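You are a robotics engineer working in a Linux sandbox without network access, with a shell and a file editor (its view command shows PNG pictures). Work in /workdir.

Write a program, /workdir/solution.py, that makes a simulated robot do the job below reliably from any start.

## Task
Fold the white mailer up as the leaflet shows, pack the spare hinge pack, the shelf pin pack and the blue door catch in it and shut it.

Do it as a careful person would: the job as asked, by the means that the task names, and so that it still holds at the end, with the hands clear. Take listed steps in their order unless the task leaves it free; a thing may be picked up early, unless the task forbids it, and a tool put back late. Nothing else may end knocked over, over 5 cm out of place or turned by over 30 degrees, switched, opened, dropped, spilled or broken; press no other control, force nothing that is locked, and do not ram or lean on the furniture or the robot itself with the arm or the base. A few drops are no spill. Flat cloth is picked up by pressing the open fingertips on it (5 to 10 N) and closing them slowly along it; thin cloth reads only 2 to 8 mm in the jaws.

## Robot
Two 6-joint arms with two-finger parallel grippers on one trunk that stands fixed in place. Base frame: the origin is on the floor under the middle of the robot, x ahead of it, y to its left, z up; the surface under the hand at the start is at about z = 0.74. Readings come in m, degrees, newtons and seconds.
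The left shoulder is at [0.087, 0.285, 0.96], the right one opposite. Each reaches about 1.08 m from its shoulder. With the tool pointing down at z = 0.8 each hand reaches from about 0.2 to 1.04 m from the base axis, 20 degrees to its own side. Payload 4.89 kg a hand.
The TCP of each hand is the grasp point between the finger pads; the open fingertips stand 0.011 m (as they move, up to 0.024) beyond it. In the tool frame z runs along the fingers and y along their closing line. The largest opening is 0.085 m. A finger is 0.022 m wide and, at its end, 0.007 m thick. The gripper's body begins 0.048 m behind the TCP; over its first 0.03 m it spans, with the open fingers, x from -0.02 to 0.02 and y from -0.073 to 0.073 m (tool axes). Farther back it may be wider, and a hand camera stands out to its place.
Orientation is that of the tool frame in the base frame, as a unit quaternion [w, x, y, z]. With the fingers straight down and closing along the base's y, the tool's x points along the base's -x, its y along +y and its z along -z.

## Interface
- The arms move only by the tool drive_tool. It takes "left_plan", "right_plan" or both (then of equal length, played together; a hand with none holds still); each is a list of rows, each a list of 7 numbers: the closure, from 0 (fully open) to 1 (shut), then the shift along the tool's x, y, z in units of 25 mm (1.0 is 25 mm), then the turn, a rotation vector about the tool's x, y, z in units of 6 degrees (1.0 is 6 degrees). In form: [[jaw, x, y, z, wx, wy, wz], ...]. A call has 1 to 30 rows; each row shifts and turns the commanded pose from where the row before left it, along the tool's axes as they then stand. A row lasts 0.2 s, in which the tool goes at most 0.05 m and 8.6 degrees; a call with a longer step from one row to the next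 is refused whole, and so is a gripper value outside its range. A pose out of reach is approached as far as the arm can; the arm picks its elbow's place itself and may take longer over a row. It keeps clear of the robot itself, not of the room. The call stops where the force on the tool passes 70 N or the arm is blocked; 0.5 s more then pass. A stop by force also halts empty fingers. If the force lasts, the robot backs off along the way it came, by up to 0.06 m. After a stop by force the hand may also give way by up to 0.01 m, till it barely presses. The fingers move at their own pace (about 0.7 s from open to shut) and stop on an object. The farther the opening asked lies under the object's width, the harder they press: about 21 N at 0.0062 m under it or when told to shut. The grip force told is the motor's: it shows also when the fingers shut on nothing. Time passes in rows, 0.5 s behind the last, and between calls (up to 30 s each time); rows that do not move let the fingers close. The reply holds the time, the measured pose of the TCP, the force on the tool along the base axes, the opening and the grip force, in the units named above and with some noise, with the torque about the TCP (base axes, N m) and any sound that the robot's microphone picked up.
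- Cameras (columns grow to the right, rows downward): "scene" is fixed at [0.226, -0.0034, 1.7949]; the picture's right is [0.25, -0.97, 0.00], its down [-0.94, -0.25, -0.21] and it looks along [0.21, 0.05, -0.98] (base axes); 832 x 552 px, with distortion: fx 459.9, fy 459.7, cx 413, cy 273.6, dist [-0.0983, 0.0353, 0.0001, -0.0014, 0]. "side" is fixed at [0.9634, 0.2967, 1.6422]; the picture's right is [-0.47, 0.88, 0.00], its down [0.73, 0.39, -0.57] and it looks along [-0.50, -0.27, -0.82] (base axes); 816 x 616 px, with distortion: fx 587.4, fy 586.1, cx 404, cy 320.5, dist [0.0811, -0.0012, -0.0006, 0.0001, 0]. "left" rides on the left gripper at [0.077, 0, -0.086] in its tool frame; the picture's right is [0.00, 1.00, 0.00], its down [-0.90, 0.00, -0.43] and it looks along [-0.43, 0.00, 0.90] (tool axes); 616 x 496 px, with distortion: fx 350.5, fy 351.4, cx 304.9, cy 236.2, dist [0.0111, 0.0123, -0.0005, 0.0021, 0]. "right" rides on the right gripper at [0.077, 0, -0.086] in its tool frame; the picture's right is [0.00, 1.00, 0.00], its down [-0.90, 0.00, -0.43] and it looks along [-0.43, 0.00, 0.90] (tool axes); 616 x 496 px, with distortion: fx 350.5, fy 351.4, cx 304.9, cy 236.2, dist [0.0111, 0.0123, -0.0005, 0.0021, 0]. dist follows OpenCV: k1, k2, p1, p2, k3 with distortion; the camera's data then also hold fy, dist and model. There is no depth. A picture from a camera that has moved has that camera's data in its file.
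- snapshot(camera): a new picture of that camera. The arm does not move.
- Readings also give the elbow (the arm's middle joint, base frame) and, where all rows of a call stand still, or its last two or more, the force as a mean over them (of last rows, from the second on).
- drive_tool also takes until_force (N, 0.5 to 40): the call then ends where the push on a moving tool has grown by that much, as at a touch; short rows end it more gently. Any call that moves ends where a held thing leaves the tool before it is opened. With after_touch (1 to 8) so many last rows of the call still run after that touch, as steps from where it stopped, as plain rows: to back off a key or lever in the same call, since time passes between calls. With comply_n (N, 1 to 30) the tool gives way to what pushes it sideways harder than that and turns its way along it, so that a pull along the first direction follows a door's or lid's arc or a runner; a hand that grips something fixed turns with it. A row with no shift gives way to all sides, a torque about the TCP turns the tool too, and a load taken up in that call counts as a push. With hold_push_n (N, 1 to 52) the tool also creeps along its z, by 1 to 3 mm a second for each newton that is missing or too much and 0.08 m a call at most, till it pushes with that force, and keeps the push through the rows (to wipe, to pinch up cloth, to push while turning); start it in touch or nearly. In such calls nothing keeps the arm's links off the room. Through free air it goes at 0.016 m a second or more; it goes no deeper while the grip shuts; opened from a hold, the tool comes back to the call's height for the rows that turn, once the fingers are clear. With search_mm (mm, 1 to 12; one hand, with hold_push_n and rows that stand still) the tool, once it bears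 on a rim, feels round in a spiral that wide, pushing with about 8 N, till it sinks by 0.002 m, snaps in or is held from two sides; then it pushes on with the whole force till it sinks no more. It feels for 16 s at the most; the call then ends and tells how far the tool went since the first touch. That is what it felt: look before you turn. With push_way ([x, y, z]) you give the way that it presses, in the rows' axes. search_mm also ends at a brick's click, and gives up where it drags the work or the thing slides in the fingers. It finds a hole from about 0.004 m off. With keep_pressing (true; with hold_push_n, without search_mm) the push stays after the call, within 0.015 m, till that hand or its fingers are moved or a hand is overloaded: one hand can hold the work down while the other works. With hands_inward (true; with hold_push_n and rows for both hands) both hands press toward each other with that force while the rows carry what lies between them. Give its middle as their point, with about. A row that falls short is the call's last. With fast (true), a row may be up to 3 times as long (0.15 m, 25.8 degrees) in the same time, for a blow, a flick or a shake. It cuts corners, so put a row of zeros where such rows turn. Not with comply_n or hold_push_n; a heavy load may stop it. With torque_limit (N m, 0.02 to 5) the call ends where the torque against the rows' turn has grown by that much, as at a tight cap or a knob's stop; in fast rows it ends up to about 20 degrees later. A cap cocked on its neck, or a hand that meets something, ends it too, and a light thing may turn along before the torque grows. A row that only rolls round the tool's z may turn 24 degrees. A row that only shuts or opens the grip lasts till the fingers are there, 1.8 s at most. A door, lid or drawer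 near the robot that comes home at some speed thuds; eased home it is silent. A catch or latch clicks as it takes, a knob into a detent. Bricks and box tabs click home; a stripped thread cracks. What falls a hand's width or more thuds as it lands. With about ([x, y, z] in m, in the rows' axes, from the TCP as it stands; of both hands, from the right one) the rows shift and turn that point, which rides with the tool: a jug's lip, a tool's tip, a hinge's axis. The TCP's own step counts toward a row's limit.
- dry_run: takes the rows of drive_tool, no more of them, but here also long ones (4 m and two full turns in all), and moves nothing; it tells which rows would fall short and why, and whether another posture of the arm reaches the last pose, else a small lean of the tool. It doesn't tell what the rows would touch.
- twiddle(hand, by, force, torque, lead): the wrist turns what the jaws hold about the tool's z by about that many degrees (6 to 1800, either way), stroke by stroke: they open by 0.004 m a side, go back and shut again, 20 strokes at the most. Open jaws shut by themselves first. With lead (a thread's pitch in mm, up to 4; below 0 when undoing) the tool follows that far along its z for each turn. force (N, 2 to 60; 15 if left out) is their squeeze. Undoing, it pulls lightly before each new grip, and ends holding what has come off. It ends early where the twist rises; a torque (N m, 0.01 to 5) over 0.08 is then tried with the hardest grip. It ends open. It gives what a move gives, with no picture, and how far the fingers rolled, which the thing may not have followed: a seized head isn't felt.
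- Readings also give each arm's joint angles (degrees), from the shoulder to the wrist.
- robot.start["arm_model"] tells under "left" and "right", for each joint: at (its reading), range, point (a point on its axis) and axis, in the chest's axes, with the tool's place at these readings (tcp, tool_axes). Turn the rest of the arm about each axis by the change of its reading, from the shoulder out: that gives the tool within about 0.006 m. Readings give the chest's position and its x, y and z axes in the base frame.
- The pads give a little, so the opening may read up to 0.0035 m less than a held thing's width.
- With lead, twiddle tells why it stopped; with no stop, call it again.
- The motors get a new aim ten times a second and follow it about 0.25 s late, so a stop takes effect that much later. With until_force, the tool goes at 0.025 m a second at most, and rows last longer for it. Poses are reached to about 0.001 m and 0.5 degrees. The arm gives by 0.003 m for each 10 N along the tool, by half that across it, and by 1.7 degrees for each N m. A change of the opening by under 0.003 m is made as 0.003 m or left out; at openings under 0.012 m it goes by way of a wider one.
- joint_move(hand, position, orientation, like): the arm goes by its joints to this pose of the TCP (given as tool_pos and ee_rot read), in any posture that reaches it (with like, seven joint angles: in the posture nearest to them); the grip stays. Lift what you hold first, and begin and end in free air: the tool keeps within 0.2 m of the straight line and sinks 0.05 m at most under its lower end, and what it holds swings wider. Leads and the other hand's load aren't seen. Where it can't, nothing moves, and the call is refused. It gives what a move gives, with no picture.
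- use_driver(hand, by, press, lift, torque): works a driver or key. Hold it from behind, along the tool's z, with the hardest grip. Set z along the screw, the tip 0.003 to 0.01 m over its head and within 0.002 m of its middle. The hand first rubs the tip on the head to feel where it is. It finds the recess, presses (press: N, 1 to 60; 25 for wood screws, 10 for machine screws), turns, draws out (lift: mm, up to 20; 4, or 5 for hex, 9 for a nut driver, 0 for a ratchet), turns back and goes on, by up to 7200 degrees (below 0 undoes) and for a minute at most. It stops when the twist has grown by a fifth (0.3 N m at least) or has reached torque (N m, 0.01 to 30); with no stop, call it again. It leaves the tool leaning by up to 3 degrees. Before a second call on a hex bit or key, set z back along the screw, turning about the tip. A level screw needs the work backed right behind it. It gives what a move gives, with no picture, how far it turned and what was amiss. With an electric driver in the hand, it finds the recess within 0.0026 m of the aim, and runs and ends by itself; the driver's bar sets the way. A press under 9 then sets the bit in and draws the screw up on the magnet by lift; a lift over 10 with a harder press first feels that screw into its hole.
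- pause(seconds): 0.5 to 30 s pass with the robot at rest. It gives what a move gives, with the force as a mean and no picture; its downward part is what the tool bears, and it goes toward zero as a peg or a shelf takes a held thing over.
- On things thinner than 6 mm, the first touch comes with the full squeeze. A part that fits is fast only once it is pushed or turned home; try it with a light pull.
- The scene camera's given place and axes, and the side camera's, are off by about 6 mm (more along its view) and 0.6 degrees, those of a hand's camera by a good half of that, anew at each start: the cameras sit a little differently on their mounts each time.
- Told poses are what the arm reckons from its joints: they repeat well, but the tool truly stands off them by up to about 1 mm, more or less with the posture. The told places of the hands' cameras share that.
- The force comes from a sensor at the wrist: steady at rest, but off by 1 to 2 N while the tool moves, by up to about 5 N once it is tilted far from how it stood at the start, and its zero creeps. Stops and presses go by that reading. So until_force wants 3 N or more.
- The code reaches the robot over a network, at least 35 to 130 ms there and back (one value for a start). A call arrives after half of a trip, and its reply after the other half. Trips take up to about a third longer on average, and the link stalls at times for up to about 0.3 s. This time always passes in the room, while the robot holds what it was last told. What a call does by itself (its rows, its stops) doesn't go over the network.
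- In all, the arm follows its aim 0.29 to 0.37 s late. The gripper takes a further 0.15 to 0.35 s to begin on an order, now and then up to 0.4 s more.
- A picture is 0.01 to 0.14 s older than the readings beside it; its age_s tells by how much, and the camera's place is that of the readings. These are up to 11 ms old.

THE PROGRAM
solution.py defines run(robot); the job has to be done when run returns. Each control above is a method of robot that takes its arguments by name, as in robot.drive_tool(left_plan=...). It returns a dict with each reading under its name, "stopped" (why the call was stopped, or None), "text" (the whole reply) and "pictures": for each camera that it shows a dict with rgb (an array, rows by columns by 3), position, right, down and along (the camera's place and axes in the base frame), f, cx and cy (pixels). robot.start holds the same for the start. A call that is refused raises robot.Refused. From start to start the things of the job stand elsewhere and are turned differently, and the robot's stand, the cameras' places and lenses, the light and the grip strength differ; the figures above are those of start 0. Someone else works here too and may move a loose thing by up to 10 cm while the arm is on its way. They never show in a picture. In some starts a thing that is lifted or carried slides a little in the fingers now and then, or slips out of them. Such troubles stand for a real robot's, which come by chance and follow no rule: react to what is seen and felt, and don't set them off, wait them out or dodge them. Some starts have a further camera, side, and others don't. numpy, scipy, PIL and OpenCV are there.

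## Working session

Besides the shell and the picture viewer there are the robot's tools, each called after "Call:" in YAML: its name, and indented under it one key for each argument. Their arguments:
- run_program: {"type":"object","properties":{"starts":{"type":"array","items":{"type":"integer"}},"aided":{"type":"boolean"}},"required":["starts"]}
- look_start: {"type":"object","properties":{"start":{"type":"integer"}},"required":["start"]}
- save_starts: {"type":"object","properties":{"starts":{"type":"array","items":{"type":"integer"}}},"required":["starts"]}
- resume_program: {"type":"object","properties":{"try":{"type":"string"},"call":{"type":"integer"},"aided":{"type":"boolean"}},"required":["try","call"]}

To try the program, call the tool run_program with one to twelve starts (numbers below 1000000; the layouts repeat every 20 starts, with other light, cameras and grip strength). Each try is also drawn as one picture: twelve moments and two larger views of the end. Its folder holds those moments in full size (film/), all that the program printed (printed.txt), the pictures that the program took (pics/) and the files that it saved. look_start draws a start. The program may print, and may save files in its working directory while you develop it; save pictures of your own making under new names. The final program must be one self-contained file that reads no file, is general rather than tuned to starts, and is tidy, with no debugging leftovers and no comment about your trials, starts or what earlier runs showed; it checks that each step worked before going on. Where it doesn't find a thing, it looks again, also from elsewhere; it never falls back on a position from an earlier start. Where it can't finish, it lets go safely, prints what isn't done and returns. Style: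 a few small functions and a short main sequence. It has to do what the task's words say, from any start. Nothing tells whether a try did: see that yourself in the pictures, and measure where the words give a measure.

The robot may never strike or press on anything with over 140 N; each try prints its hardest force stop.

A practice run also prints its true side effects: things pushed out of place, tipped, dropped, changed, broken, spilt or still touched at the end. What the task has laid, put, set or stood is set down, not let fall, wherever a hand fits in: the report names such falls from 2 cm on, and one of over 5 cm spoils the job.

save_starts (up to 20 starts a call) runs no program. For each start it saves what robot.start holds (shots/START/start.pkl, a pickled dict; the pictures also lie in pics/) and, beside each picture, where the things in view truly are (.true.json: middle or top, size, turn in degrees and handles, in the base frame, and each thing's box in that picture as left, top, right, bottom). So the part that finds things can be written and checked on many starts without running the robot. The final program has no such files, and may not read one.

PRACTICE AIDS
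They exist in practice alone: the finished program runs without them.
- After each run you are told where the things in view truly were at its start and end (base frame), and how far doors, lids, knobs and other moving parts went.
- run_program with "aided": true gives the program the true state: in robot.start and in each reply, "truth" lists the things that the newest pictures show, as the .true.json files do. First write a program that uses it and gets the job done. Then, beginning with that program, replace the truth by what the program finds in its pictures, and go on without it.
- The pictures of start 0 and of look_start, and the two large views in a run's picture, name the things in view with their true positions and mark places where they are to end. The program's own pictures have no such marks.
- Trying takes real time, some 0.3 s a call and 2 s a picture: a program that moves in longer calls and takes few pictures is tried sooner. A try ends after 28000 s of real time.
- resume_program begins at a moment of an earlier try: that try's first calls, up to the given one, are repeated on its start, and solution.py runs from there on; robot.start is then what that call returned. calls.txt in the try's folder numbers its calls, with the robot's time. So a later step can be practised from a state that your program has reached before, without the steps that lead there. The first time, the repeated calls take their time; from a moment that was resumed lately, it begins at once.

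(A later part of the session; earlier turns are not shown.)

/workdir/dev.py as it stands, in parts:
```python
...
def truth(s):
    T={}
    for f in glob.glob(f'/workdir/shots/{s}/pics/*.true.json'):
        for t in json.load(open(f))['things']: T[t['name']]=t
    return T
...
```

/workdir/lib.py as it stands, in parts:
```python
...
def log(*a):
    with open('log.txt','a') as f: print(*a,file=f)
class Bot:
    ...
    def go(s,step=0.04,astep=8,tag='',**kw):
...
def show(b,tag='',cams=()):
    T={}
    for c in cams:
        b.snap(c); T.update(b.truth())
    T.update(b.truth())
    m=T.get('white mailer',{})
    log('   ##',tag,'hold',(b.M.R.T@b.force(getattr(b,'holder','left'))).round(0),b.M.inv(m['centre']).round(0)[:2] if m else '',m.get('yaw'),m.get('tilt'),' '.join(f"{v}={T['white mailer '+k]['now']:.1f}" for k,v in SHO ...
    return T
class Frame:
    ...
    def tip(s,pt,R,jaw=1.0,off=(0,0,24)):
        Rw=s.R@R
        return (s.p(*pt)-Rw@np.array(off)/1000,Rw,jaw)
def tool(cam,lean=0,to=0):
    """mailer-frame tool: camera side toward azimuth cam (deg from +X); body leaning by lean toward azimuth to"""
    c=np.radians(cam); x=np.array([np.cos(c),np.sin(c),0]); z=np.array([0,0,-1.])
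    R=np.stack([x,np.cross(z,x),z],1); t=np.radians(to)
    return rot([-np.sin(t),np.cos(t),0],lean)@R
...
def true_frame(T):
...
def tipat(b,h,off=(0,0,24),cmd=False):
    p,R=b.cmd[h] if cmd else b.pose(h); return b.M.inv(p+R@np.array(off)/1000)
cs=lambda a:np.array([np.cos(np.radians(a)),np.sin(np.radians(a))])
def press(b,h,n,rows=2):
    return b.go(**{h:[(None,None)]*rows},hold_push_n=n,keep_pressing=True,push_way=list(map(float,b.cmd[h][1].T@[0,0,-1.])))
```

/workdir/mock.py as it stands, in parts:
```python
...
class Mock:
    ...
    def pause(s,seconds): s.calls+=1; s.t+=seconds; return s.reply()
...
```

```bash
cd /workdir && cat geo.py && cat mock.py && cat dev.py && ls runs
```

```text
import numpy as np
from scipy.spatial import cKDTree
from lib import rot
def box(lo,hi,d=4):
    g=[np.linspace(a,b,max(2,int(abs(b-a)/d)+2)) for a,b in zip(lo,hi)]
    I=np.stack(np.meshgrid(*[np.arange(len(a)) for a in g],indexing='ij'),-1).reshape(-1,3)
    I=I[((I==0)|(I==np.array([len(a)-1 for a in g]))).any(1)]
    return np.stack([g[k][I[:,k]] for k in range(3)],1)
def bar(a,b,hx,hw,d=5):
    a=np.array(a,float);b=np.array(b,float);L=np.linalg.norm(b-a);u=(b-a)/L;v=np.array([-u[1],u[0]])
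    P=box((-hx,-hw*.7,-hw),(hx,L+hw*.7,hw),d); q=a+P[:,1:2]*u+P[:,2:]*v
    return np.c_[P[:,0],q]
def cyl(r,z0,z1,d=8):
    t,z=np.meshgrid(np.linspace(0,2*np.pi,int(6.3*r/d)),np.linspace(z0,z1,int(abs(z1-z0)/d)+2))
    return np.c_[r*np.cos(t.ravel()),r*np.sin(t.ravel()),z.ravel()]
_c={}
def gripper(w):
    """points in tool mm; returns dict part->points"""
    w=round(w)
    if w in _c: return _c[w]
    h=w/2; a=np.arcsin((h-5)/57.15); tz=24.2-57.15*(1-np.cos(a)); f=w/85
    pad=np.vstack([box((-11,h,tz-37.5),(11,h+6.5,tz),2.5),box((-10,h+6.5,tz-37.5),(10,h+13,tz-6.5),3)])
    el=(h+25,tz-48); top=(55+10*np.sin(f*np.pi/2),-66-24*f)
    link=np.vstack([bar((h+7,tz-44),el,14,6),bar(el,top,14,6),bar((h+8,tz-46),(13,-84),19,6),bar(top,(30,-90),8,5)])
    m=lambda P:np.vstack([P,P*[1,-1,1]])
    cam=box((-12,-15,-19),(12,15,19),6)@rot([0,1,0],-25.5).T+[83,0,-104]
    out={'pad':m(pad),'link':m(link),'palm':np.vstack([box((-20,-25,-62),(20,25,-48),6),box((-21,-40,-98),(21,40,-62),6),cyl(38,-98,-150),cyl(44,-150,-290)]),'cam':np.vstack([cam,box((35,-7,-128),(70,7,-110),6),box((-58,-19,-133),(-35,19,-80),6)])}
    _c[w]=out; return out
def hand_points(p,R,w):
    g=gripper(w*1000); return {k:P@R.T/1000+p for k,P in g.items()}
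EAR=[(0,2.5),(63,2.5),(63,45),(38,60.5),(0,60.5)]
WING=[(0,2),(10,4),(20,10),(40,33),(54,57),(54,107),(0,124)]
def fill(poly,d=3):
    import cv2
    poly=np.array(poly,float); lo=poly.min(0);hi=poly.max(0)
    G=np.stack(np.meshgrid(np.arange(lo[0],hi[0],d),np.arange(lo[1],hi[1],d)),-1).reshape(-1,2)
    G=G[[cv2.pointPolygonTest(poly.astype(np.float32),(float(x),float(y)),False)>=0 for x,y in G]]
    E=np.vstack([np.linspace(a,b,int(np.linalg.norm(b-a)/2)+2) for a,b in zip(poly,np.roll(poly,1,0))])
    P=np.vstack([G,E]); return np.c_[P,np.zeros(len(P))]
rect=lambda x0,x1,y0,y1:[(x0,y0),(x1,y0),(x1,y1),(x0,y1)]
PARTS={'base':(None,None,None,rect(-108.3,108.3,-66.5,66.5)),'F':('base',(0,-66.5),(-1,0),rect(-105,105,-129.4,-66.5)),'B':('base',(0,66.5),(1,0),rect(-105,105,66.5,129.4)),
 'lid':('B',(0,129.4),(1,0),rect(-97,97,129.4,259.1)),'tuck':('lid',(0,259.1),(1,0),rect(-93,93,259.1,316))}
for n,s in (('L',-1),('R',1)):
    PARTS[n+'fe']=('F',(105*s,0),(0,-s),[(s*(105+a),-66.5-b) for a,b in EAR]); PARTS[n+'be']=('B',(105*s,0),(0,-s),[(s*(105+a),66.5+b) for a,b in EAR])
    PARTS[n+'wing']=('lid',(97*s,0),(0,-s),[(s*(97+a),129.4+b) for a,b in WING])
    PARTS[n+'ow']=('base',(108.3*s,0),(0,-s),rect(108.3*s,171.3*s,-66,66)); PARTS[n+'wt']=(n+'ow',(171.3*s,0),(0,-s),rect(171.3*s,178*s,-64,64)); PARTS[n+'iw']=(n+'wt',(178*s,0),(0,-s),rect(178*s,240*s,-62,62))
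FILL={k:fill(v[3]) for k,v in PARTS.items()}
def panels(ang):
    X={}
    for k,(par,pv,ax,_) in PARTS.items():
        if par is None: X[k]=(np.eye(3),np.array([0,0,1.5])); continue
        R,t=X[par]; Q=rot([*ax,0],ang.get(k,0)); pv=np.array([*pv,0.]); X[k]=(R@Q,t+R@(pv-Q@pv))
    return X
def mailer_points(ang): return {k:FILL[k]@R.T+t for k,(R,t) in panels(ang).items()}
def clear(M,tip,ang,thr=6):
    """tip=(p,R,jaw) base frame; prints near pairs"""
    H={k:(P-M.o)@M.R*1000 for k,P in hand_points(tip[0],tip[1],0.085*(1-tip[2])).items()}; out=[]
    for k,P in mailer_points(ang).items():
        T=cKDTree(P)
        for n,Q in H.items():
            d=T.query(Q,distance_upper_bound=20)[0].min()-1.5
            if d<thr: out.append(f'{n}-{k}:{d:.0f}')
    for n,Q in H.items():
        if Q[:,2].min()<thr: out.append(f'{n}-table:{Q[:,2].min():.0f}')
    return ' '.join(out)
def draw(M,tips,ang,name='/workdir/pics/a.png',S=1.1):
    import cv2
    out=[]
    sets=[(P,(200,200,200) if k=='base' else (90+40*(i%4),150,255-30*(i%5))) for i,(k,P) in enumerate(mailer_points(ang).items())]
    for t,c in zip(tips,((60,60,255),(60,200,60),(255,100,0),(0,200,200))): sets+=[((P-M.o)@M.R*1000,c) for P in hand_points(t[0],t[1],0.085*(1-t[2])).values()]
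    for a,b,oy in ((0,2,400),(1,2,400),(0,1,280)):
        im=np.zeros((440,540,3),np.uint8)
        for P,c in sets:
            u=(270+P[:,a]*S).astype(int);v=(oy-P[:,b]*S).astype(int);ok=(u>=0)&(u<540)&(v>=0)&(v<440); im[v[ok],u[ok]]=c
        out.append(im)
    cv2.imwrite(name,np.hstack(out))
import sys,os,runpy,copy
sys.path.insert(0,'/workdir')
import numpy as np
from scipy.spatial.transform import Rotation as Rot
import dev
from lib import quat2R,R2quat
class Kin:
    def __init__(s,m,chest):
        k=[0,1,3,4,5,6]; s.at=np.array(m['at'])[k]; s.rng=np.array(m['range'])[k]; s.pt=np.array(m['point'])[k]+chest; s.ax=np.array(m['axis'])[k]
        s.ax/=np.linalg.norm(s.ax,axis=1)[:,None]; s.tcp=np.array(m['tcp'])+chest; s.R=Rot.from_matrix(np.array(m['tool_axes']).T).as_matrix()
    def fk(s,q):
        R=np.eye(3);t=np.zeros(3);P=[];A=[]
        Rs=Rot.from_rotvec(s.ax*np.radians(q-s.at)[:,None]).as_matrix()
        for i in range(6):
            P.append(R@s.pt[i]+t);A.append(R@s.ax[i]); t=t+R@(s.pt[i]-Rs[i]@s.pt[i]);R=R@Rs[i]
        return R@s.tcp+t,R@s.R,np.array(P),np.array(A)
    def ik(s,p,R,q):
        q=q.copy()
        for it in range(25):
            a,B,P,A=s.fk(q); e=np.r_[p-a,0.3*Rot.from_matrix(R@B.T).as_rotvec()]
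            if np.linalg.norm(e)<2e-5: break
            J=np.vstack([np.cross(A,a-P).T,0.3*A.T]); d=np.linalg.solve(J.T@J+1e-6*np.eye(6),J.T@e)
            q+=np.degrees(d*min(1,0.4/np.abs(d).max()))
        return q,np.linalg.norm(e)
class Refused(Exception): pass
class Mock:
    Refused=Refused
    def __init__(s,n):
        s.start=dev.start(n); s.T=list(dev.truth(n).values()); s.start['truth']=s.T; s.t=0; s.calls=0
        s.kin={h:Kin(s.start['arm_model'][h],np.array(s.start['chest position'])) for h in ('left','right')}
        s.q={h:k.at.copy() for h,k in s.kin.items()}; s.P={h:(np.array(s.start[h+'_tool_pos']),quat2R(s.start[h+'_ee_rot'])) for h in s.kin}; s.w={h:0.085 for h in s.kin}
    def reply(s,**k):
        r={'stopped':None,'text':'','clock':s.t,'truth':s.T,'pictures':{}}
        for h in s.kin:
            r.update({h+'_tool_pos':list(s.P[h][0]),h+'_ee_rot':R2quat(s.P[h][1]),h+'_contact_force':[0,0,0],h+'_moment':[0,0,0],h+'_gripper_width':s.w[h],h+'_grasp_force':0,h+'_joint angles':list(np.insert(s.q[h],2,0))})
        r.update(k); return r
    def drive_tool(s,left_plan=None,right_plan=None,**kw):
        s.calls+=1
        if left_plan and right_plan: assert len(left_plan)==len(right_plan)
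        N=len(left_plan or right_plan); assert 1<=N<=30; k=3 if kw.get('fast') else 1; said=set(); worst={}
        for i in range(N//2+1 if 'until_force' in kw and N>1 else N):
            for h,plan in (('left',left_plan),('right',right_plan)):
                if not plan: continue
                r=np.array(plan[i]); p,R=s.P[h]
                assert 0<=r[0]<=1 and np.linalg.norm(r[1:4])*0.025<=0.05*k and (np.linalg.norm(r[4:])*6<=8.6*k or (abs(r[4])+abs(r[5])<1e-6 and abs(r[6])*6<=24)),r
                s.P[h]=(p+R@r[1:4]*0.025,R@Rot.from_rotvec(np.radians(r[4:]*6)).as_matrix()); s.w[h]=0.085*(1-r[0])
                q,e=s.kin[h].ik(*s.P[h],s.q[h]); rng=s.kin[h].rng; jump=np.abs(q-s.q[h]).max(); s.q[h]=q
                if (e>1e-3 or (q<rng[:,0]+3).any() or (q>rng[:,1]-3).any() or abs(np.sin(np.radians(q[4])))<0.2 or jump>35) and h not in said: said.add(h); print('MOCK call',s.calls,'row',i,h,'q',q.round(0),'err',round(e,4),'jump',round(jump))
            for key,d,what in s.gaps():
                if d<worst.get(key,(1e9,))[0]: worst[key]=(d,i,what)
        s.t+=0.2*N+0.7
        for k,v in worst.items():
            if v[0]<{'hands':6,'table':4,'arms':0,'leaflet':15}[k.split()[0]]: print('MOCK call',s.calls,k,np.round(v[0]),'row',v[1],v[2])
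        return s.reply()
    def links(s,h):
        a,B,P,A=s.kin[h].fk(s.q[h]); z=B[:,2]; sg=np.sign(A[2]@(P[3]-P[4])); n=A[2]*sg
        w2=a-z*0.242; w1=P[4]; f1=w1+n*0.127; el=P[2]
        seg=[(a-z*0.14,w2-z*0.01,.042),(w2+(w2-w1)*0.1,w1,.042),(w1-n*0.01,f1+n*0.01,.042),(f1,el,.042)]
        return np.vstack([np.linspace(p,q,20) for p,q,r in seg])
    def gaps(s):
        import geo
        from scipy.spatial import cKDTree
        H={h:geo.hand_points(*s.P[h],s.w[h]) for h in s.kin}; out=[]
        A={h:np.vstack(list(v.values())) for h,v in H.items()}; L={h:s.links(h) for h in s.kin}
        if np.linalg.norm(s.P['left'][0]-s.P['right'][0])<0.4:
            T=cKDTree(A['left']); out.append(min((('hands',T.query(Q,distance_upper_bound=0.03)[0].min()*1000,n) for n,Q in H['right'].items()),key=lambda t:t[1]))
        out.append(('arms',(cKDTree(L['left']).query(L['right'])[0].min()-0.09)*1000,''))
        for h,o in (('left','right'),('right','left')):
            out.append(('arms hand',(cKDTree(L[h]).query(A[o][::5])[0].min()-0.055)*1000,h))
            out.append(('table '+h,min((Q[:,2].min()-0.74)*1000 for n,Q in H[h].items() if n!='pad'),''))
            out.append(('table arm '+h,(L[h][:,2].min()-0.74-0.06)*1000,''))
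        return out
    def pause(s,seconds): s.calls+=1; s.t+=seconds; return s.reply()
    def snapshot(s,camera): s.calls+=1; return {'stopped':None,'text':'','truth':s.T,'pictures':{camera:s.start['pictures'][camera]}}
    def dry_run(s,**k): s.calls+=1; return {'text':'every row is in reach'}
if __name__=='__main__':
    os.makedirs('/tmp/mock',exist_ok=True); os.chdir('/tmp/mock')
    for n in map(int,sys.argv[1:]):
        if os.path.exists('log.txt'): os.remove('log.txt')
        m=Mock(n); runpy.run_path('/workdir/solution.py')['run'](m); print('start',n,'ok; calls',m.calls,'time',round(m.t))
import numpy as np, cv2, json, glob, pickle
def project(cam,P):
    P=np.asarray(P,float)-np.asarray(cam['position'])
    x=P@np.asarray(cam['right']); y=P@np.asarray(cam['down']); z=P@np.asarray(cam['along'])
    x=x/z;y=y/z
    k1,k2,p1,p2,k3=cam['dist']
    r2=x*x+y*y; g=1+k1*r2+k2*r2*r2+k3*r2**3
    xd=x*g+2*p1*x*y+p2*(r2+2*x*x); yd=y*g+p1*(r2+2*y*y)+2*p2*x*y
    return np.stack([cam['f']*xd+cam['cx'],cam['fy']*yd+cam['cy']],-1)
def truth(s):
    T={}
    for f in glob.glob(f'/workdir/shots/{s}/pics/*.true.json'):
        for t in json.load(open(f))['things']: T[t['name']]=t
    return T
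def start(s): return pickle.load(open(f'/workdir/shots/{s}/start.pkl','rb'))
002_start0
003_start0
004_start0
005_start0
006_start0
007_start0
008_start0
009_start0
010_start0
011_start0
012_start0
013_start0
013_start13
013_start19
014_start0
014_start13
014_start19
015_start0
015_start19
```

View /workdir/start0/pics/000_scene.png

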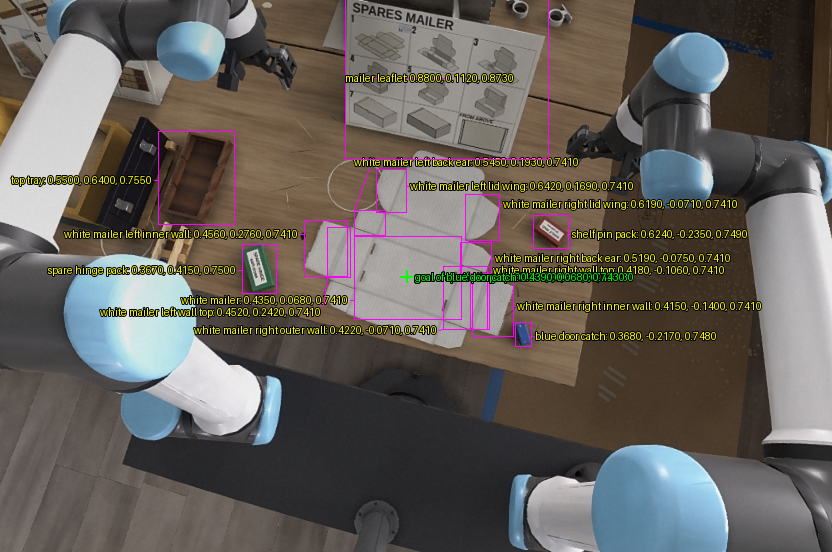

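```bash
cd /workdir && cat runs/015_start0/log.txt; cat runs/015_start19/log.txt; cat lg; python3 -c "
import dev
for s in range(20):
    T=dev.truth(s); m=T['white mailer']; print(s,m['centre'],m['yaw'],[ (k[:6],T[k]['centre'][:2]) for k in T if k in ('spare hinge pack','shelf pin pack','blue door catch','mailer leaflet')])
"
```

```text
Mon Dec 28 07:16:52 2026
[1]  l t=3.8 e=0.3 a=0.2 F=-0.2 2.2 -1.3 w=0 
[1]  r t=3.8 e=0.3 a=0.3 F=-0.4 0.6 0.1 w=0 
   ##  hold [-0.  2. -1.] [ 0. -1.] -96.0 0 
[3]  l t=4.7 e=2.0 a=0.3 F=-0.3 0.9 5.6 w=0 
[4]  l t=5.8 e=1.2 a=0.7 F=-0.9 -4.1 27.3 w=0 
[5]  r t=7.3 e=8.4 a=0.3 F=0.4 -0.2 0.2 w=0 STOP stopped in row 5 (right hand): the force on the tool changed by as muc
r0 63.40700775030555
[6]  r t=9.6 e=5.0 a=1.0 F=-1.0 -15.7 -0.8 w=0 
   ##  hold [-4.  6. 29.] [-1.  7.] -95.0 0 F=7.5
[7]  r t=10.9 e=6.0 a=1.2 F=1.2 -17.4 0.5 w=0 
   ##  hold [-4.  6. 28.] [-1.  7.] -95.0 0 F=19.5
[8]  r t=12.2 e=4.5 a=0.9 F=2.3 -15.1 4.8 w=0 
   ##  hold [-4.  7. 29.] [-1.  8.] -95.0 0 F=37.1
[9]  r t=13.3 e=4.7 a=0.6 F=2.6 -13.7 9.9 w=0 
   ##  hold [-4.  7. 28.] [-1.  8.] -95.0 0 F=51.6
[10]  r t=14.8 e=0.9 a=0.3 F=0.5 0.0 -0.1 w=0 
   ##  hold [-4.  5. 29.] [-1.  8.] -95.0 0 F=21.5
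[11]  r t=16.7 e=1.4 a=0.4 F=-0.7 -5.7 2.7 w=0 
   ##  hold [-4. 11. 31.] [-1. 29.] -95.0 0 F=61.1
[12]  r t=17.8 e=1.2 a=0.4 F=-0.2 0.3 0.3 w=0 
   ##  hold [-3. 12. 31.] [-1. 29.] -95.0 0 F=27.5
[13]  r t=19.5 e=0.1 a=0.3 F=-0.9 -4.2 1.5 w=0 
   ##  hold [-3. 12. 31.] [-1. 29.] -95.0 0 F=78.4
[14]  r t=20.6 e=1.0 a=0.4 F=-0.0 0.1 -0.4 w=0 
   ##  hold [-3. 12. 30.] [-1. 29.] -95.0 0 F=36.8
[15]  r t=22.4 e=2.2 a=0.5 F=0.8 -7.1 1.3 w=0 
   ##  hold [-3. 11. 31.] [-1. 29.] -95.0 0 F=92.1
[16]  r t=23.5 e=0.6 a=0.4 F=-0.1 -0.3 -0.5 w=0 
   ##  hold [-3. 11. 31.] [-1. 29.] -95.0 0 F=48.5
   ##  hold [-3. 11. 30.] [-1. 29.] -95.0 0 F=48.3
129.45223879814148
Mon Dec 28 07:16:48 2026
[1]  l t=3.1 e=0.6 a=0.2 F=2.7 1.4 1.5 w=0 
[1]  r t=3.1 e=0.4 a=0.2 F=0.5 -0.1 0.4 w=0 
   ##  hold [3. 1. 2.] [-0.  0.] -106.0 0 
[3]  l t=4.1 e=0.8 a=0.3 F=2.8 0.9 4.1 w=0 
[4]  l t=5.1 e=0.8 a=0.2 F=3.7 -1.5 16.3 w=0 
[5]  r t=6.6 e=6.0 a=0.2 F=0.6 0.2 -0.1 w=0 STOP stopped in row 5 (right hand): the force on the tool changed by as muc
r0 238.0729340044787
[6]  r t=8.5 e=0.2 a=0.3 F=0.7 0.1 -0.3 w=0 
   ##  hold [-2. -5. 20.] [-2.  1.] -106.0 0 Row=0.8 Rwt=-0.6 Riw=-0.4
[7]  r t=10.0 e=1.2 a=0.2 F=0.9 -0.3 -0.3 w=0 
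   ##  hold [-2. -5. 20.] [-2.  1.] -106.0 0 Row=0.8 Rwt=-0.6 Riw=-0.4
[8]  r t=11.5 e=0.7 a=0.3 F=0.1 -0.6 -0.3 w=0 
   ##  hold [-2. -4. 20.] [-2.  1.] -106.0 0 Row=0.8 Rwt=-0.6 Riw=-0.4
[9]  r t=13.3 e=1.3 a=0.2 F=0.3 -0.7 -0.2 w=0 
   ##  hold [-2. -5. 21.] [-2.  1.] -106.0 0 Row=0.8 Rwt=-0.6 Riw=-0.4
[10]  r t=15.2 e=1.0 a=0.3 F=1.2 0.5 -3.1 w=0 
   ##  hold [-4. -0. 18.] [-7.  1.] -107.0 0 
[11]  r t=16.9 e=1.3 a=0.1 F=1.4 0.2 -3.7 w=0 
   ##  hold [-1.  0. 20.] [-7.  1.] -107.0 0 
[12]  r t=18.0 e=1.5 a=0.3 F=0.4 0.0 -2.5 w=0 
   ##  hold [-3.  0. 21.] [-7.  1.] -107.0 0 
[13]  r t=20.5 e=1.8 a=0.2 F=2.1 1.1 -3.1 w=0 
   ##  hold [-2.  0. 19.] [-7.  1.] -107.0 0 
[14]  r t=22.6 e=0.4 a=0.5 F=1.0 0.3 -3.9 w=0 
   ##  hold [-2. -0. 21.] [-7.  1.] -107.0 0 
114.93027782440186
#!/bin/bash
date; d=$(ls -d /workdir/runs/* | tail -${1:-1} | head -1); echo $d; cat $d/log.txt
0 [0.435, 0.068, 0.741] -96.0 [('spare ', [0.367, 0.415]), ('shelf ', [0.624, -0.235]), ('blue d', [0.368, -0.217]), ('mailer', [0.88, 0.112])]
1 [0.457, 0.094, 0.741] -64.0 [('spare ', [0.502, 0.407]), ('shelf ', [0.4, -0.303]), ('blue d', [0.524, -0.289])]
2 [0.585, -0.133, 0.741] -62.0 [('spare ', [0.579, 0.252]), ('shelf ', [0.644, -0.48]), ('blue d', [0.813, -0.276])]
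3 [0.528, -0.085, 0.741] 4.0 [('spare ', [0.585, 0.32]), ('shelf ', [0.525, -0.319]), ('blue d', [0.514, -0.452])]
4 [0.574, -0.01, 0.741] -102.0 [('spare ', [0.536, 0.395]), ('shelf ', [0.54, -0.313]), ('blue d', [0.737, -0.284])]
5 [0.547, -0.028, 0.741] -110.0 [('spare ', [0.541, 0.335]), ('shelf ', [0.501, -0.416]), ('blue d', [0.73, -0.316])]
6 [0.339, -0.033, 0.741] -95.0 [('spare ', [0.467, 0.347]), ('shelf ', [0.494, -0.353]), ('blue d', [0.521, -0.262]), ('mailer', [0.834, -0.005])]
7 [0.508, 0.157, 0.741] -121.0 [('spare ', [0.462, 0.442]), ('shelf ', [0.514, -0.295]), ('blue d', [0.572, -0.105])]
8 [0.555, 0.065, 0.741] -82.0 [('spare ', [0.664, 0.339]), ('shelf ', [0.472, -0.231]), ('blue d', [0.579, -0.315])]
9 [0.623, 0.207, 0.741] 104.0 [('spare ', [0.54, 0.516]), ('shelf ', [0.521, -0.08]), ('blue d', [0.661, -0.134])]
10 [0.565, 0.081, 0.741] -110.0 [('spare ', [0.568, 0.403]), ('shelf ', [0.525, -0.249]), ('blue d', [0.622, -0.213])]
11 [0.507, -0.035, 0.741] -108.0 [('spare ', [0.554, 0.301]), ('shelf ', [0.473, -0.409]), ('blue d', [0.556, -0.341])]
12 [0.578, 0.045, 0.741] -60.0 [('spare ', [0.667, 0.372]), ('shelf ', [0.554, -0.333]), ('blue d', [0.657, -0.261])]
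13 [0.463, -0.03, 0.741] -77.0 [('spare ', [0.442, 0.337]), ('shelf ', [0.493, -0.359]), ('blue d', [0.691, -0.301])]
14 [0.484, -0.082, 0.741] -55.0 [('spare ', [0.742, 0.2]), ('shelf ', [0.48, -0.384]), ('blue d', [0.638, -0.451])]
15 [0.389, -0.108, 0.741] -86.0 [('spare ', [0.397, 0.307]), ('shelf ', [0.442, -0.415]), ('blue d', [0.654, -0.371]), ('mailer', [0.884, -0.055])]
16 [0.369, 0.085, 0.741] -66.0 [('spare ', [0.328, 0.4]), ('shelf ', [0.497, -0.331]), ('blue d', [0.303, -0.221]), ('mailer', [0.829, 0.046])]
17 [0.399, 0.005, 0.741] -105.0 [('spare ', [0.382, 0.476]), ('shelf ', [0.322, -0.294]), ('blue d', [0.497, -0.293]), ('mailer', [0.834, 0.095])]
18 [0.42, 0.003, 0.741] -69.0 [('spare ', [0.617, 0.261]), ('shelf ', [0.359, -0.256]), ('blue d', [0.596, -0.259])]
19 [0.555, 0.095, 0.741] -106.0 [('spare ', [0.737, 0.363]), ('shelf ', [0.774, -0.231]), ('blue d', [0.435, -0.214])]
```

```bash
cd /workdir && cat > solution.py <<'EOF'
import sys,os,time
sys.path.insert(0,'/workdir')
from lib import *
E=(-11,0,24)
def plane(M,hinge,az):
    hinge=np.array(hinge,float); out=cs(az)
    def P(r,z,lean=0): return M.tip((*(hinge+out*r),z),tool(az,lean,az),1.0,E)
    P.r=lambda b,h:(tipat(b,h,E)[:2]-hinge)@out
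    return P
def setup(b,M,P,R,hold,RL,N):
    b.go(left=[M.tip((*hold,60),RL),M.tip((*hold,12),RL)],right=[P(R+12,60),P(R+6,4)],step=0.048)
    show(b,'',('scene',))
    b.go(left=M.tip((*hold,5),RL),step=0.008); press(b,'left',N)
    b.go(right=P(R+6,-4),step=0.003,until_force=3); z0=tipat(b,'right',E)[2]; log('z0',z0)
    b.go(right=P(R+6,z0+0.6)); b.go(right=P(R-8,z0+0.6),step=0.003,until_force=4)
    r0=P.r(b,'right'); log('r0',r0-R); return r0,z0+0.6
def front(b,M):
    P=plane(M,(30,-66.4),-90); r0,z0=setup(b,M,P,63,(20,22),tool(180,35,135),35)
    A=lambda a,d:P(r0-63+(63-d)*cs(a)[0],z0+(63-d)*cs(a)[1])
    b.go(right=[A(0,12),A(0,12),A(0,12),A(4,12),A(8,12),A(12,12)]+[A(a,12) for a in (17,22,27,33,39)]+[A(a,10) for a in (45,52,60)],step=0.012); show(b)
    b.go(right=[P(75,50),P(78,4,15)],step=0.025); T=show(b)
    M=b.M=true_frame(T); P=plane(M,(30,-66.4),-90)
    def S(a):
        l=float(np.interp(a,[20,90],[15,0])); e=np.array([0,1.5])+61*cs(a)+1.5*cs(a-90)
        if a<=90: t=e+16*cs(-90-l)
        else: t=np.array([0,1.5])+45*cs(a)+1.5*cs(a-90)
        return P(*t,l)
    a0=20
    for a1 in (130,155,178):
        b.go(right=[S(a) for a in np.arange(a0,a1+.1,(a1-a0)/round((a1-a0)/12))],step=0.025); show(b)
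        b.go(right=[S(a) for a in np.linspace(a1,45,5)],step=0.04); show(b); a0=50
    b.go(right=[S(a) for a in np.linspace(50,178,8)],step=0.025); press(b,'right',20); b.last=b.r.pause(seconds=4); show(b)
    b.go(right=[S(a) for a in np.linspace(170,45,5)],step=0.04); show(b,'',('scene',))
    b.last=b.r.pause(seconds=4); show(b)
def back(b,M):
    P=plane(M,(116,66.4),90); R=181; r0,z0=setup(b,M,P,R+3,(85,20),tool(-90,35,200),30)
    A=lambda a,d:P(r0-R+63*cs(a)[0]+(R-63-d)*cs(a+min(a,9))[0],z0+63*cs(a)[1]+(R-63-d)*cs(a+min(a,9))[1])
    b.go(right=[A(0,8),A(0,8),A(0,8),A(1,8),A(2,8),A(4,8),A(6,8)],step=0.012); show(b)
    b.go(right=[A(a,8) for a in (9,12,16,20,24)],step=0.02); show(b)
    b.go(right=[A(a,8) for a in (28,32,36,40)],step=0.02); show(b,'',('scene',))
    b.go(right=[A(a,8) for a in (30,20,12)]+[A(12,-15)],step=0.04); show(b,'',('scene',))
def chain(b,M):
    P=plane(M,(174.6,0),0); R=65.4; r0,z0=setup(b,M,P,R,(20,0),tool(-90,30,180),30)
    A=lambda a,d:P(r0-R+(R-d)*cs(a)[0],z0+(R-d)*cs(a)[1])
    b.go(right=[A(0,9),A(0,9),A(0,9)]); show(b)
    b.go(right=[A(a,9) for a in (3,6,10,14)],step=0.012); show(b)
    b.go(right=[A(a,9) for a in (20,26,32,38)],step=0.012); show(b)
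    b.go(right=[A(a,9) for a in (46,54,62,70)],step=0.012); show(b)
    b.go(right=[A(a,9) for a in (80,90)],step=0.012); show(b)
    b.go(right=[P(40,70),P(80,50)],step=0.03); show(b,'',('scene',))
def run(robot):
    b=Bot(robot); t0=time.time(); log(time.ctime())
    M=b.M=true_frame(b.truth()); k=round(M.yaw)
    if k==-96: front(b,M)
    elif k==-77: back(b,M)
    else: chain(b,M)
    log(time.time()-t0)
EOF
python3 mock.py 0 13 19 8
```

```text
start 0 ok; calls 21 time 42
MOCK call 1 row 19 right q [ 15.  45.  72. 118.  90. 174.] err 0.0 jump 9
MOCK call 5 row 0 right q [ 16.  51.  73. 124.  90. 183.] err 0.0 jump 0
MOCK call 6 row 0 right q [ 16.  51.  73. 124.  90. 183.] err 0.0 jump 0
MOCK call 7 row 0 right q [ 16.  51.  74. 124.  90. 183.] err 0.0 jump 1
MOCK call 8 row 0 right q [ 16.  50.  76. 125.  90. 183.] err 0.0 jump 1
MOCK call 9 row 0 right q [ 16.  46.  76. 122.  90. 183.] err 0.0 jump 1
MOCK call 10 row 0 right q [ 16.  39.  79. 118.  90. 183.] err 0.0 jump 1
MOCK call 12 row 0 right q [ 16.  39.  79. 118.  90. 183.] err 0.0 jump 4
start 13 ok; calls 13 time 18
start 19 ok; calls 14 time 17
start 8 ok; calls 14 time 18
```

```bash
cd /workdir && python3 - <<'EOF'
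s=open('solution.py').read()
s=s.replace("""def plane(M,hinge,az):
    hinge=np.array(hinge,float); out=cs(az)
    def P(r,z,lean=0): return M.tip((*(hinge+out*r),z),tool(az,lean,az),1.0,E)
    P.r=lambda b,h:(tipat(b,h,E)[:2]-hinge)@out""","""def plane(M,hinge,az,flip=0):
    hinge=np.array(hinge,float); out=cs(az); E=(11 if flip else -11,0,24)
    def P(r,z,lean=0): return M.tip((*(hinge+out*r),z),tool(az+180*flip,lean,az),1.0,E)
    P.r=lambda b,h:(tipat(b,h,E)[:2]-hinge)@out""").replace("plane(M,(116,66.4),90)","plane(M,(120,66.4),90,1)")
open('solution.py','w').write(s)
EOF
python3 mock.py 13
```

```text
start 13 ok; calls 13 time 15
```

Call:
run_program:
  starts: [0,13,19]
  aided: true

```text
start 0: the program ran to its end; ended at 43 s after 21 calls; force stops 0; side effects: spares box is still touched; picture: runs/016_start0/film.png
truly, at the start (base frame, m): white mailer middle [0.435, 0.068, 0.741], turned -96.0 degrees; spare hinge pack middle [0.367, 0.415, 0.75], turned -146.0 degrees; white mailer inside top [0.439, 0.068, 0.743], turned -96.0 degrees; shelf pin pack middle [0.624, -0.235, 0.749], turned 66.0 degrees; blue door catch middle [0.368, -0.217, 0.748], turned 28.0 degrees; white mailer right lid wing middle [0.619, -0.071, 0.741], turned to 0.0 degrees (shut 90.0, open 0.0); white mailer right back ear middle [0.519, -0.075, 0.741], turned to 0.0 degrees (shut 90.0, open 0.0); white mailer left lid wing middle [0.642, 0.169, 0.741], turned to 0.0 degrees (shut 90.0, open 0.0); white mailer left back ear middle [0.545, 0.193, 0.741], turned to 0.0 degrees (shut 90.0, open 0.0); white mailer left inner wall middle [0.456, 0.276, 0.741], turned to 0.0 degrees (shut 90.0, open 0.0); top tray middle [0.55, 0.64, 0.755],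 turned -90.0 degrees; white mailer right inner wall middle [0.415, -0.14, 0.741], turned to 0.0 degrees (shut 90.0, open 0.0); white mailer right wall top middle [0.418, -0.106, 0.741], turned to 0.0 degrees (shut 90.0, open 0.0); white mailer left wall top middle [0.452, 0.242, 0.741], turned to 0.0 degrees (shut 90.0, open 0.0); mailer leaflet middle [0.88, 0.112, 0.873], turned -89.0 degrees; white mailer right outer wall middle [0.422, -0.071, 0.741], turned to 0.0 degrees (shut 90.0, open 0.0)
truly, at the end (base frame, m): white mailer middle [0.442, 0.068, 0.741], turned -95.0 degrees; spare hinge pack middle [0.367, 0.415, 0.75], turned -146.0 degrees; white mailer inside top [0.446, 0.068, 0.743], turned -95.0 degrees; shelf pin pack middle [0.624, -0.235, 0.749], turned 66.0 degrees; blue door catch middle [0.368, -0.217, 0.748], turned 28.0 degrees; white mailer front wall middle [0.379, 0.074, 0.773], turned to 94.9 degrees (shut 90.0, open 0.0); white mailer back wall middle [0.54, 0.059, 0.742], turned to 0.0 degrees (shut 90.0, open 0.0); white mailer right front ear middle [0.346, -0.05, 0.773], turned to -44.4 degrees (shut 90.0, open 0.0); white mailer right outer wall middle [0.43, -0.071, 0.741], turned to 0.0 degrees (shut 90.0, open 0.0); white mailer right back ear middle [0.526, -0.075, 0.742], turned to 0.1 degrees (shut 90.0, open 0.0); white mailer left outer wall middle [0.455, 0.208, 0.741], turned to 0.0 degrees (shut 90.0, open 0.0); white mailer left front ear middle [0.369, 0.202, 0.773], turned to -44.4 degrees (shut 90.0, open 0.0); white mailer left back ear middle [0.551, 0.194, 0.742], turned to 0.0 degrees (shut 90.0, open 0.0); white mailer lid middle [0.636, 0.051, 0.742], turned to -0.0 degrees (shut 90.0, open 0.0); white mailer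 right wall top middle [0.427, -0.106, 0.742], turned to -0.0 degrees (shut 90.0, open 0.0); white mailer left wall top middle [0.458, 0.242, 0.742], turned to -0.0 degrees (shut 90.0, open 0.0)
truly, parts that move: white mailer right lid wing turns from 90 (shut) to 0 (open) degrees: 0 at the start, 0 to 0 on the way, 0 at the end; white mailer right back ear turns from 90 (shut) to 0 (open) degrees: 0 at the start, 0 to 0.1 on the way, 0.1 at the end; white mailer left lid wing turns from 90 (shut) to 0 (open) degrees: 0 at the start, 0 to 0 on the way, 0 at the end; white mailer left back ear turns from 90 (shut) to 0 (open) degrees: 0 at the start, 0 to 0 on the way, 0 at the end; white mailer left inner wall turns from 90 (shut) to 0 (open) degrees: 0 at the start, 0 to 0 on the way, 0 at the end; white mailer right inner wall turns from 90 (shut) to 0 (open) degrees: 0 at the start, 0 to 0 on the way, -0 at the end; white mailer right wall top turns from 90 (shut) to 0 (open) degrees: 0 at the start, 0 to 0 on the way, -0 at the end; white mailer left wall top turns from 90 (shut) to 0 (open) degrees: 0 at the start, 0 to 0 on the way, -0 at the end

start 13: the program ran to its end; ended at 16 s after 13 calls; force stops 0; side effects: spares box is still touched; picture: runs/016_start13/film.png
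truly, at the start (base frame, m): white mailer middle [0.463, -0.03, 0.741], turned -77.0 degrees; spare hinge pack middle [0.442, 0.337, 0.75], turned 79.0 degrees; white mailer inside top [0.467, -0.029, 0.743], turned -77.0 degrees; shelf pin pack middle [0.493, -0.359, 0.749], turned -178.0 degrees; blue door catch middle [0.691, -0.301, 0.748], turned 123.0 degrees; white mailer right inner wall middle [0.509, -0.234, 0.741], turned to 0.0 degrees (shut 90.0, open 0.0); white mailer left back ear middle [0.527, 0.123, 0.741], turned to 0.0 degrees (shut 90.0, open 0.0); white mailer right wall top middle [0.501, -0.2, 0.741], turned to 0.0 degrees (shut 90.0, open 0.0); white mailer left lid wing middle [0.627, 0.131, 0.741], turned to 0.0 degrees (shut 90.0, open 0.0); white mailer left inner wall middle [0.417, 0.174, 0.741], turned to 0.0 degrees (shut 90.0, open 0.0); white mailer left wall top middle [0.424, 0.141, 0.741], turned to 0.0 degrees (shut 90.0, open 0.0); white mailer left outer wall middle [0.432, 0.107, 0.741], turned to 0.0 degrees (shut 90.0, open 0.0); white mailer right back ear middle [0.587, -0.14, 0.741], turned to 0.0 degrees (shut 90.0, open 0.0); white mailer right outer wall middle [0.493, -0.166, 0.741], turned to 0.0 degrees (shut 90.0, open 0.0); white mailer right lid wing middle [0.68, -0.104, 0.741], turned to 0.0 degrees (shut 90.0, open 0.0); white mailer back wall middle [0.558, -0.008, 0.741], turned to -0.0 degrees (shut 90.0, open 0.0)
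truly, at the end (base frame, m): white mailer middle [0.462, -0.03, 0.741], turned -77.0 degrees; spare hinge pack middle [0.442, 0.337, 0.75], turned 79.0 degrees; white mailer inside top [0.466, -0.029, 0.743], turned -77.0 degrees; shelf pin pack middle [0.493, -0.359, 0.749], turned -178.0 degrees; blue door catch middle [0.691, -0.301, 0.748], turned 123.0 degrees; white mailer right outer wall middle [0.492, -0.167, 0.742], turned to 0.0 degrees (shut 90.0, open 0.0); white mailer right lid wing middle [0.679, -0.105, 0.748], turned to 0.0 degrees (shut 90.0, open 0.0); white mailer right back ear middle [0.586, -0.141, 0.742], turned to 0.0 degrees (shut 90.0, open 0.0); white mailer right wall top middle [0.5, -0.201, 0.742], turned to -0.0 degrees (shut 90.0, open 0.0); white mailer back wall middle [0.558, -0.009, 0.741], turned to -0.0 degrees (shut 90.0, open 0.0); white mailer right front ear middle [0.397, -0.183, 0.742], turned to 0.0 degrees (shut 90.0, open 0.0); white mailer front wall middle [0.367, -0.051, 0.742], turned to 0.0 degrees (shut 90.0, open 0.0); white mailer tuck flap middle [0.742, 0.032, 0.758], turned to -0.0 degrees (shut 90.0, open 0.0); white mailer right inner wall middle [0.508, -0.234, 0.742], turned to -0.0 degrees (shut 90.0, open 0.0); white mailer lid middle [0.651, 0.012, 0.748], turned to 5.9 degrees (shut 90.0, open 0.0); mailer leaflet middle [0.934, -0.055, 0.873], turned -90.0 degrees
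truly, parts that move: white mailer right inner wall turns from 90 (shut) to 0 (open) degrees: 0 at the start, 0 to 0 on the way, -0 at the end; white mailer left back ear turns from 90 (shut) to 0 (open) degrees: 0 at the start, 0 to 0 on the way, 0 at the end; white mailer right wall top turns from 90 (shut) to 0 (open) degrees: 0 at the start, 0 to 0 on the way, -0 at the end; white mailer left lid wing turns from 90 (shut) to 0 (open) degrees: 0 at the start, 0 to 0 on the way, 0 at the end; white mailer left inner wall turns from 90 (shut) to 0 (open) degrees: 0 at the start, 0 to 0 on the way, 0 at the end; white mailer left wall top turns from 90 (shut) to 0 (open) degrees: 0 at the start, 0 to 0 on the way, 0 at the end; white mailer left outer wall turns from 90 (shut) to 0 (open) degrees: 0 at the start, 0 to 0 on the way, 0 at the end; white mailer right back ear turns from 90 (shut) to 0 (open) degrees: 0 at the start, 0 to 0 on the way, 0 at the end

start 19: the program ran to its end; ended at 18 s after 14 calls; force stops 0; side effects: spares box is still touched; picture: runs/016_start19/film.png
truly, at the start (base frame, m): white mailer middle [0.555, 0.095, 0.741], turned -106.0 degrees; spare hinge pack middle [0.737, 0.363, 0.75], turned -36.0 degrees; white mailer inside top [0.559, 0.094, 0.743], turned -106.0 degrees; shelf pin pack middle [0.774, -0.231, 0.749], turned -20.0 degrees; blue door catch middle [0.435, -0.214, 0.748], turned -51.0 degrees; white mailer left front ear middle [0.5, 0.251, 0.741], turned to -0.0 degrees (shut 90.0, open 0.0); white mailer left outer wall middle [0.594, 0.229, 0.741], turned to 0.0 degrees (shut 90.0, open 0.0); white mailer left wall top middle [0.604, 0.263, 0.741], turned to 0.0 degrees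 (shut 90.0, open 0.0); white mailer left inner wall middle [0.614, 0.295, 0.741], turned to 0.0 degrees (shut 90.0, open 0.0); white mailer left back ear middle [0.686, 0.197, 0.741], turned to 0.0 degrees (shut 90.0, open 0.0); white mailer front wall middle [0.461, 0.122, 0.741], turned to 0.0 degrees (shut 90.0, open 0.0); white mailer right lid wing middle [0.709, -0.076, 0.741], turned to 0.0 degrees (shut 90.0, open 0.0); white mailer right back ear middle [0.61, -0.062, 0.741], turned to 0.0 degrees (shut 90.0, open 0.0); white mailer back wall middle [0.649, 0.067, 0.741], turned to -0.0 degrees (shut 90.0, open 0.0); white mailer right inner wall middle [0.496, -0.106, 0.741], turned to 0.0 degrees (shut 90.0, open 0.0); white mailer right wall top middle [0.506, -0.073, 0.741], turned to 0.0 degrees (shut 90.0, open 0.0)
truly, at the end (base frame, m): white mailer middle [0.557, 0.098, 0.741], turned -107.0 degrees; spare hinge pack middle [0.737, 0.363, 0.75], turned -36.0 degrees; white mailer inside top [0.561, 0.097, 0.743], turned -107.0 degrees; shelf pin pack middle [0.774, -0.231, 0.749], turned -20.0 degrees; blue door catch middle [0.435, -0.214, 0.748], turned -51.0 degrees; white mailer right inner wall middle [0.499, -0.097, 0.759], turned to 33.1 degrees (shut 90.0, open 0.0); white mailer front wall middle [0.463, 0.126, 0.742], turned to 0.0 degrees (shut 90.0, open 0.0); white mailer back wall middle [0.651, 0.07, 0.741], turned to 0.0 degrees (shut 90.0, open 0.0); white mailer right wall top middle [0.507, -0.069, 0.742], turned to 0.2 degrees (shut 90.0, open 0.0); white mailer right outer wall middle [0.517, -0.036, 0.742], turned to 0.0 degrees (shut 90.0, open 0.0); white mailer left outer wall middle [0.597, 0.233, 0.742], turned to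 0.0 degrees (shut 90.0, open 0.0); white mailer right front ear middle [0.426, -0.003, 0.742], turned to 0.0 degrees (shut 90.0, open 0.0); white mailer right back ear middle [0.611, -0.058, 0.742], turned to 0.0 degrees (shut 90.0, open 0.0); white mailer left front ear middle [0.502, 0.255, 0.742], turned to 0.0 degrees (shut 90.0, open 0.0); white mailer left back ear middle [0.688, 0.2, 0.742], turned to 0.0 degrees (shut 90.0, open 0.0); white mailer left wall top middle [0.606, 0.266, 0.742], turned to -0.0 degrees (shut 90.0, open 0.0)
truly, parts that move: white mailer left front ear turns from 90 (shut) to 0 (open) degrees: -0 at the start, -0 to -0 on the way, 0 at the end; white mailer left outer wall turns from 90 (shut) to 0 (open) degrees: 0 at the start, 0 to 0 on the way, 0 at the end; white mailer left wall top turns from 90 (shut) to 0 (open) degrees: 0 at the start, 0 to 0 on the way, -0 at the end; white mailer left inner wall turns from 90 (shut) to 0 (open) degrees: 0 at the start, 0 to 0 on the way, 0 at the end; white mailer left back ear turns from 90 (shut) to 0 (open) degrees: 0 at the start, 0 to 0 on the way, 0 at the end; white mailer front wall turns from 90 (shut) to 0 (open) degrees: 0 at the start, 0 to 0 on the way, 0 at the end; white mailer right lid wing turns from 90 (shut) to 0 (open) degrees: 0 at the start, 0 to 0 on the way, 0 at the end; white mailer right back ear turns from 90 (shut) to 0 (open) degrees: 0 at the start, 0 to 0 on the way, 0 at the end
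```

```bash
cd /workdir; for d in runs/016_*; do echo $d; cat $d/log.txt; done
```

```text
runs/016_start0
Mon Dec 28 07:30:41 2026
[1]  l t=3.8 e=0.5 a=0.1 F=-0.4 2.0 -1.1 w=0 
[1]  r t=3.8 e=0.8 a=0.4 F=-0.3 0.7 0.3 w=0 
   ##  hold [-0.  2. -1.] [ 0. -1.] -96.0 0 
[3]  l t=4.7 e=2.8 a=0.2 F=-0.5 -0.2 7.6 w=0 
[4]  l t=5.8 e=2.1 a=0.5 F=-1.1 -5.5 32.5 w=0 
[5]  r t=7.2 e=3.9 a=0.4 F=0.5 -0.1 0.2 w=0 STOP stopped in row 3 (right hand): the force on the tool changed by as muc
z0 -0.29646677377648256
[6]  r t=8.1 e=0.2 a=0.5 F=-0.2 -0.2 0.1 w=0 
[7]  r t=9.5 e=7.9 a=0.5 F=-0.1 -0.3 0.2 w=0 STOP stopped in row 5 (right hand): the force on the tool changed by as muc
r0 -0.07944660201098941
[8]  r t=13.0 e=6.6 a=0.6 F=4.0 -17.0 13.9 w=0 
   ##  hold [-2.  7. 34.] [-0.  6.] -95.0 0 F=53.0
[9]  r t=14.7 e=0.5 a=0.3 F=0.7 -0.3 -0.4 w=0 
   ##  hold [-2.  6. 34.] [-0.  6.] -95.0 0 F=22.4
[10]  r t=17.6 e=1.2 a=0.6 F=-0.9 -4.7 0.9 w=0 
   ##  hold [-2.  6. 35.] [ 0. -0.] -95.0 0 F=128.9
[11]  r t=19.3 e=0.5 a=0.4 F=0.3 -0.6 -0.3 w=0 
   ##  hold [-2.  6. 35.] [ 0. -0.] -95.0 0 F=64.7
[12]  r t=22.0 e=7.5 a=0.2 F=4.5 -14.0 16.1 w=0 
   ##  hold [-2.  7. 34.] [ 0. -0.] -95.0 0 F=145.0 Lfe=-19.9 Rfe=-19.9
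[13]  r t=23.7 e=0.4 a=0.5 F=0.0 -0.1 -0.5 w=0 
   ##  hold [-2.  6. 34.] [ 0. -0.] -95.0 0 F=73.5 Lfe=-8.8 Rfe=-8.8
[14]  r t=26.8 e=11.8 a=0.4 F=7.3 -15.1 30.4 w=0 
   ##  hold [-4.  8. 37.] [ 0. -0.] -95.0 0 F=161.7 Lfe=-78.2 Rfe=-78.2
[15]  r t=28.5 e=0.5 a=0.3 F=0.5 -0.4 -0.2 w=0 
   ##  hold [-3.  8. 34.] [ 0. -0.] -95.0 0 F=82.9 Lfe=-37.4 Rfe=-37.4
[16]  r t=30.8 e=11.7 a=0.5 F=6.2 -15.0 31.0 w=0 
[17]  r t=31.9 e=12.4 a=0.4 F=4.6 -13.0 20.7 w=0 
   ##  hold [-2.  6. 37.] [ 0. -0.] -95.0 0 F=161.3 Lfe=-78.9 Rfe=-78.9
[18]  r t=38.1 e=6.9 a=0.2 F=0.1 -0.6 -0.1 w=0 
   ##  hold [-3.  8. 34.] [ 0. -0.] -95.0 0 F=95.0 Lfe=-44.4 Rfe=-44.4
   ##  hold [-3.  7. 34.] [ 0. -0.] -95.0 0 F=94.9 Lfe=-44.4 Rfe=-44.4
216.21244168281555
runs/016_start13
Mon Dec 28 07:30:41 2026
[1]  l t=2.7 e=0.6 a=0.1 F=-0.4 -1.0 -0.1 w=0 
[1]  r t=2.7 e=0.7 a=0.3 F=-0.2 -0.4 0.5 w=0 
   ##  hold [-0. -1. -0.] [0. 0.] -77.0 0 
[3]  l t=3.7 e=1.9 a=0.1 F=-1.0 -1.2 2.8 w=0 
[4]  l t=4.7 e=0.4 a=0.8 F=-4.0 -3.7 23.4 w=0 
[5]  r t=6.1 e=3.6 a=0.2 F=0.0 1.0 1.9 w=0 STOP stopped in row 3 (right hand): the force on the tool changed by as muc
z0 -0.4193755694211766
[6]  r t=7.0 e=0.8 a=0.3 F=-0.3 0.2 0.0 w=0 
[7]  r t=8.7 e=4.6 a=0.3 F=-0.2 1.1 -0.1 w=0 STOP stopped in row 5 (right hand): the force on the tool changed by as muc
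r0 -3.4347012148754175
[8]  r t=10.8 e=5.1 a=1.2 F=2.4 14.0 1.2 w=0 
   ##  hold [-5. -6. 30.] [-0. -1.] -77.0 0 B=4.4 lid=7.9 Rwing=4.3
[9]  r t=12.4 e=2.5 a=0.9 F=3.1 6.7 1.2 w=0 
   ##  hold [-6. -6. 30.] [-0. -1.] -77.0 0 B=13.0 lid=23.6 Rwing=9.7
[10]  r t=14.0 e=1.8 a=0.6 F=-0.2 0.0 -0.1 w=0 
   ##  hold [-5. -6. 30.] [-0. -1.] -77.0 0 lid=5.9
[12]  r t=15.6 e=1.2 a=0.5 F=-0.1 -0.2 0.0 w=0 
   ##  hold [-5. -7. 30.] [-0. -1.] -77.0 0 lid=5.9
74.26468825340271
runs/016_start19
Mon Dec 28 07:30:37 2026
[1]  l t=3.1 e=0.5 a=0.2 F=2.6 1.7 1.4 w=0 
[1]  r t=3.1 e=0.6 a=0.3 F=0.8 -0.1 0.2 w=0 
   ##  hold [3. 2. 1.] [-0.  0.] -106.0 0 
[3]  l t=4.1 e=0.6 a=0.2 F=2.7 0.4 3.2 w=0 
[4]  l t=5.1 e=1.0 a=0.6 F=3.4 -4.3 24.7 w=0 
[5]  r t=6.5 e=4.0 a=0.3 F=0.3 0.1 0.0 w=0 STOP stopped in row 3 (right hand): the force on the tool changed by as muc
z0 -0.021817120431921744
[6]  r t=7.3 e=0.8 a=0.4 F=0.1 -0.4 -0.7 w=0 
[7]  r t=8.8 e=7.0 a=0.4 F=-0.2 0.0 -0.1 w=0 STOP stopped in row 5 (right hand): the force on the tool changed by as muc
r0 -0.9810342819347113
[8]  r t=10.1 e=4.9 a=0.6 F=15.2 0.6 0.6 w=0 
   ##  hold [-5. -5. 29.] [-4.  1.] -107.0 0 
[9]  r t=11.6 e=5.2 a=0.7 F=16.3 0.1 1.5 w=0 
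   ##  hold [-5. -5. 29.] [-4.  1.] -107.0 0 Rwt=5.8 Riw=6.3
[10]  r t=13.1 e=5.7 a=0.6 F=18.1 -3.2 9.8 w=0 
   ##  hold [-5. -4. 28.] [-4.  1.] -107.0 0 Rwt=12.8 Riw=23.5
[11]  r t=14.7 e=0.4 a=0.3 F=1.6 0.6 0.3 w=0 
   ##  hold [-5. -4. 28.] [-4.  1.] -107.0 0 Row=2.7 Rwt=8.3 Riw=62.0
[12]  r t=15.8 e=0.9 a=0.3 F=3.1 0.5 0.4 w=0 
   ##  hold [-4. -5. 29.] [-4.  1.] -107.0 0 Row=8.1 Rwt=11.8 Riw=70.8
[13]  r t=18.1 e=2.0 a=0.4 F=-0.3 -0.4 0.4 w=0 
   ##  hold [-4. -5. 29.] [-4.  1.] -107.0 0 Riw=33.1
107.47127342224121
```

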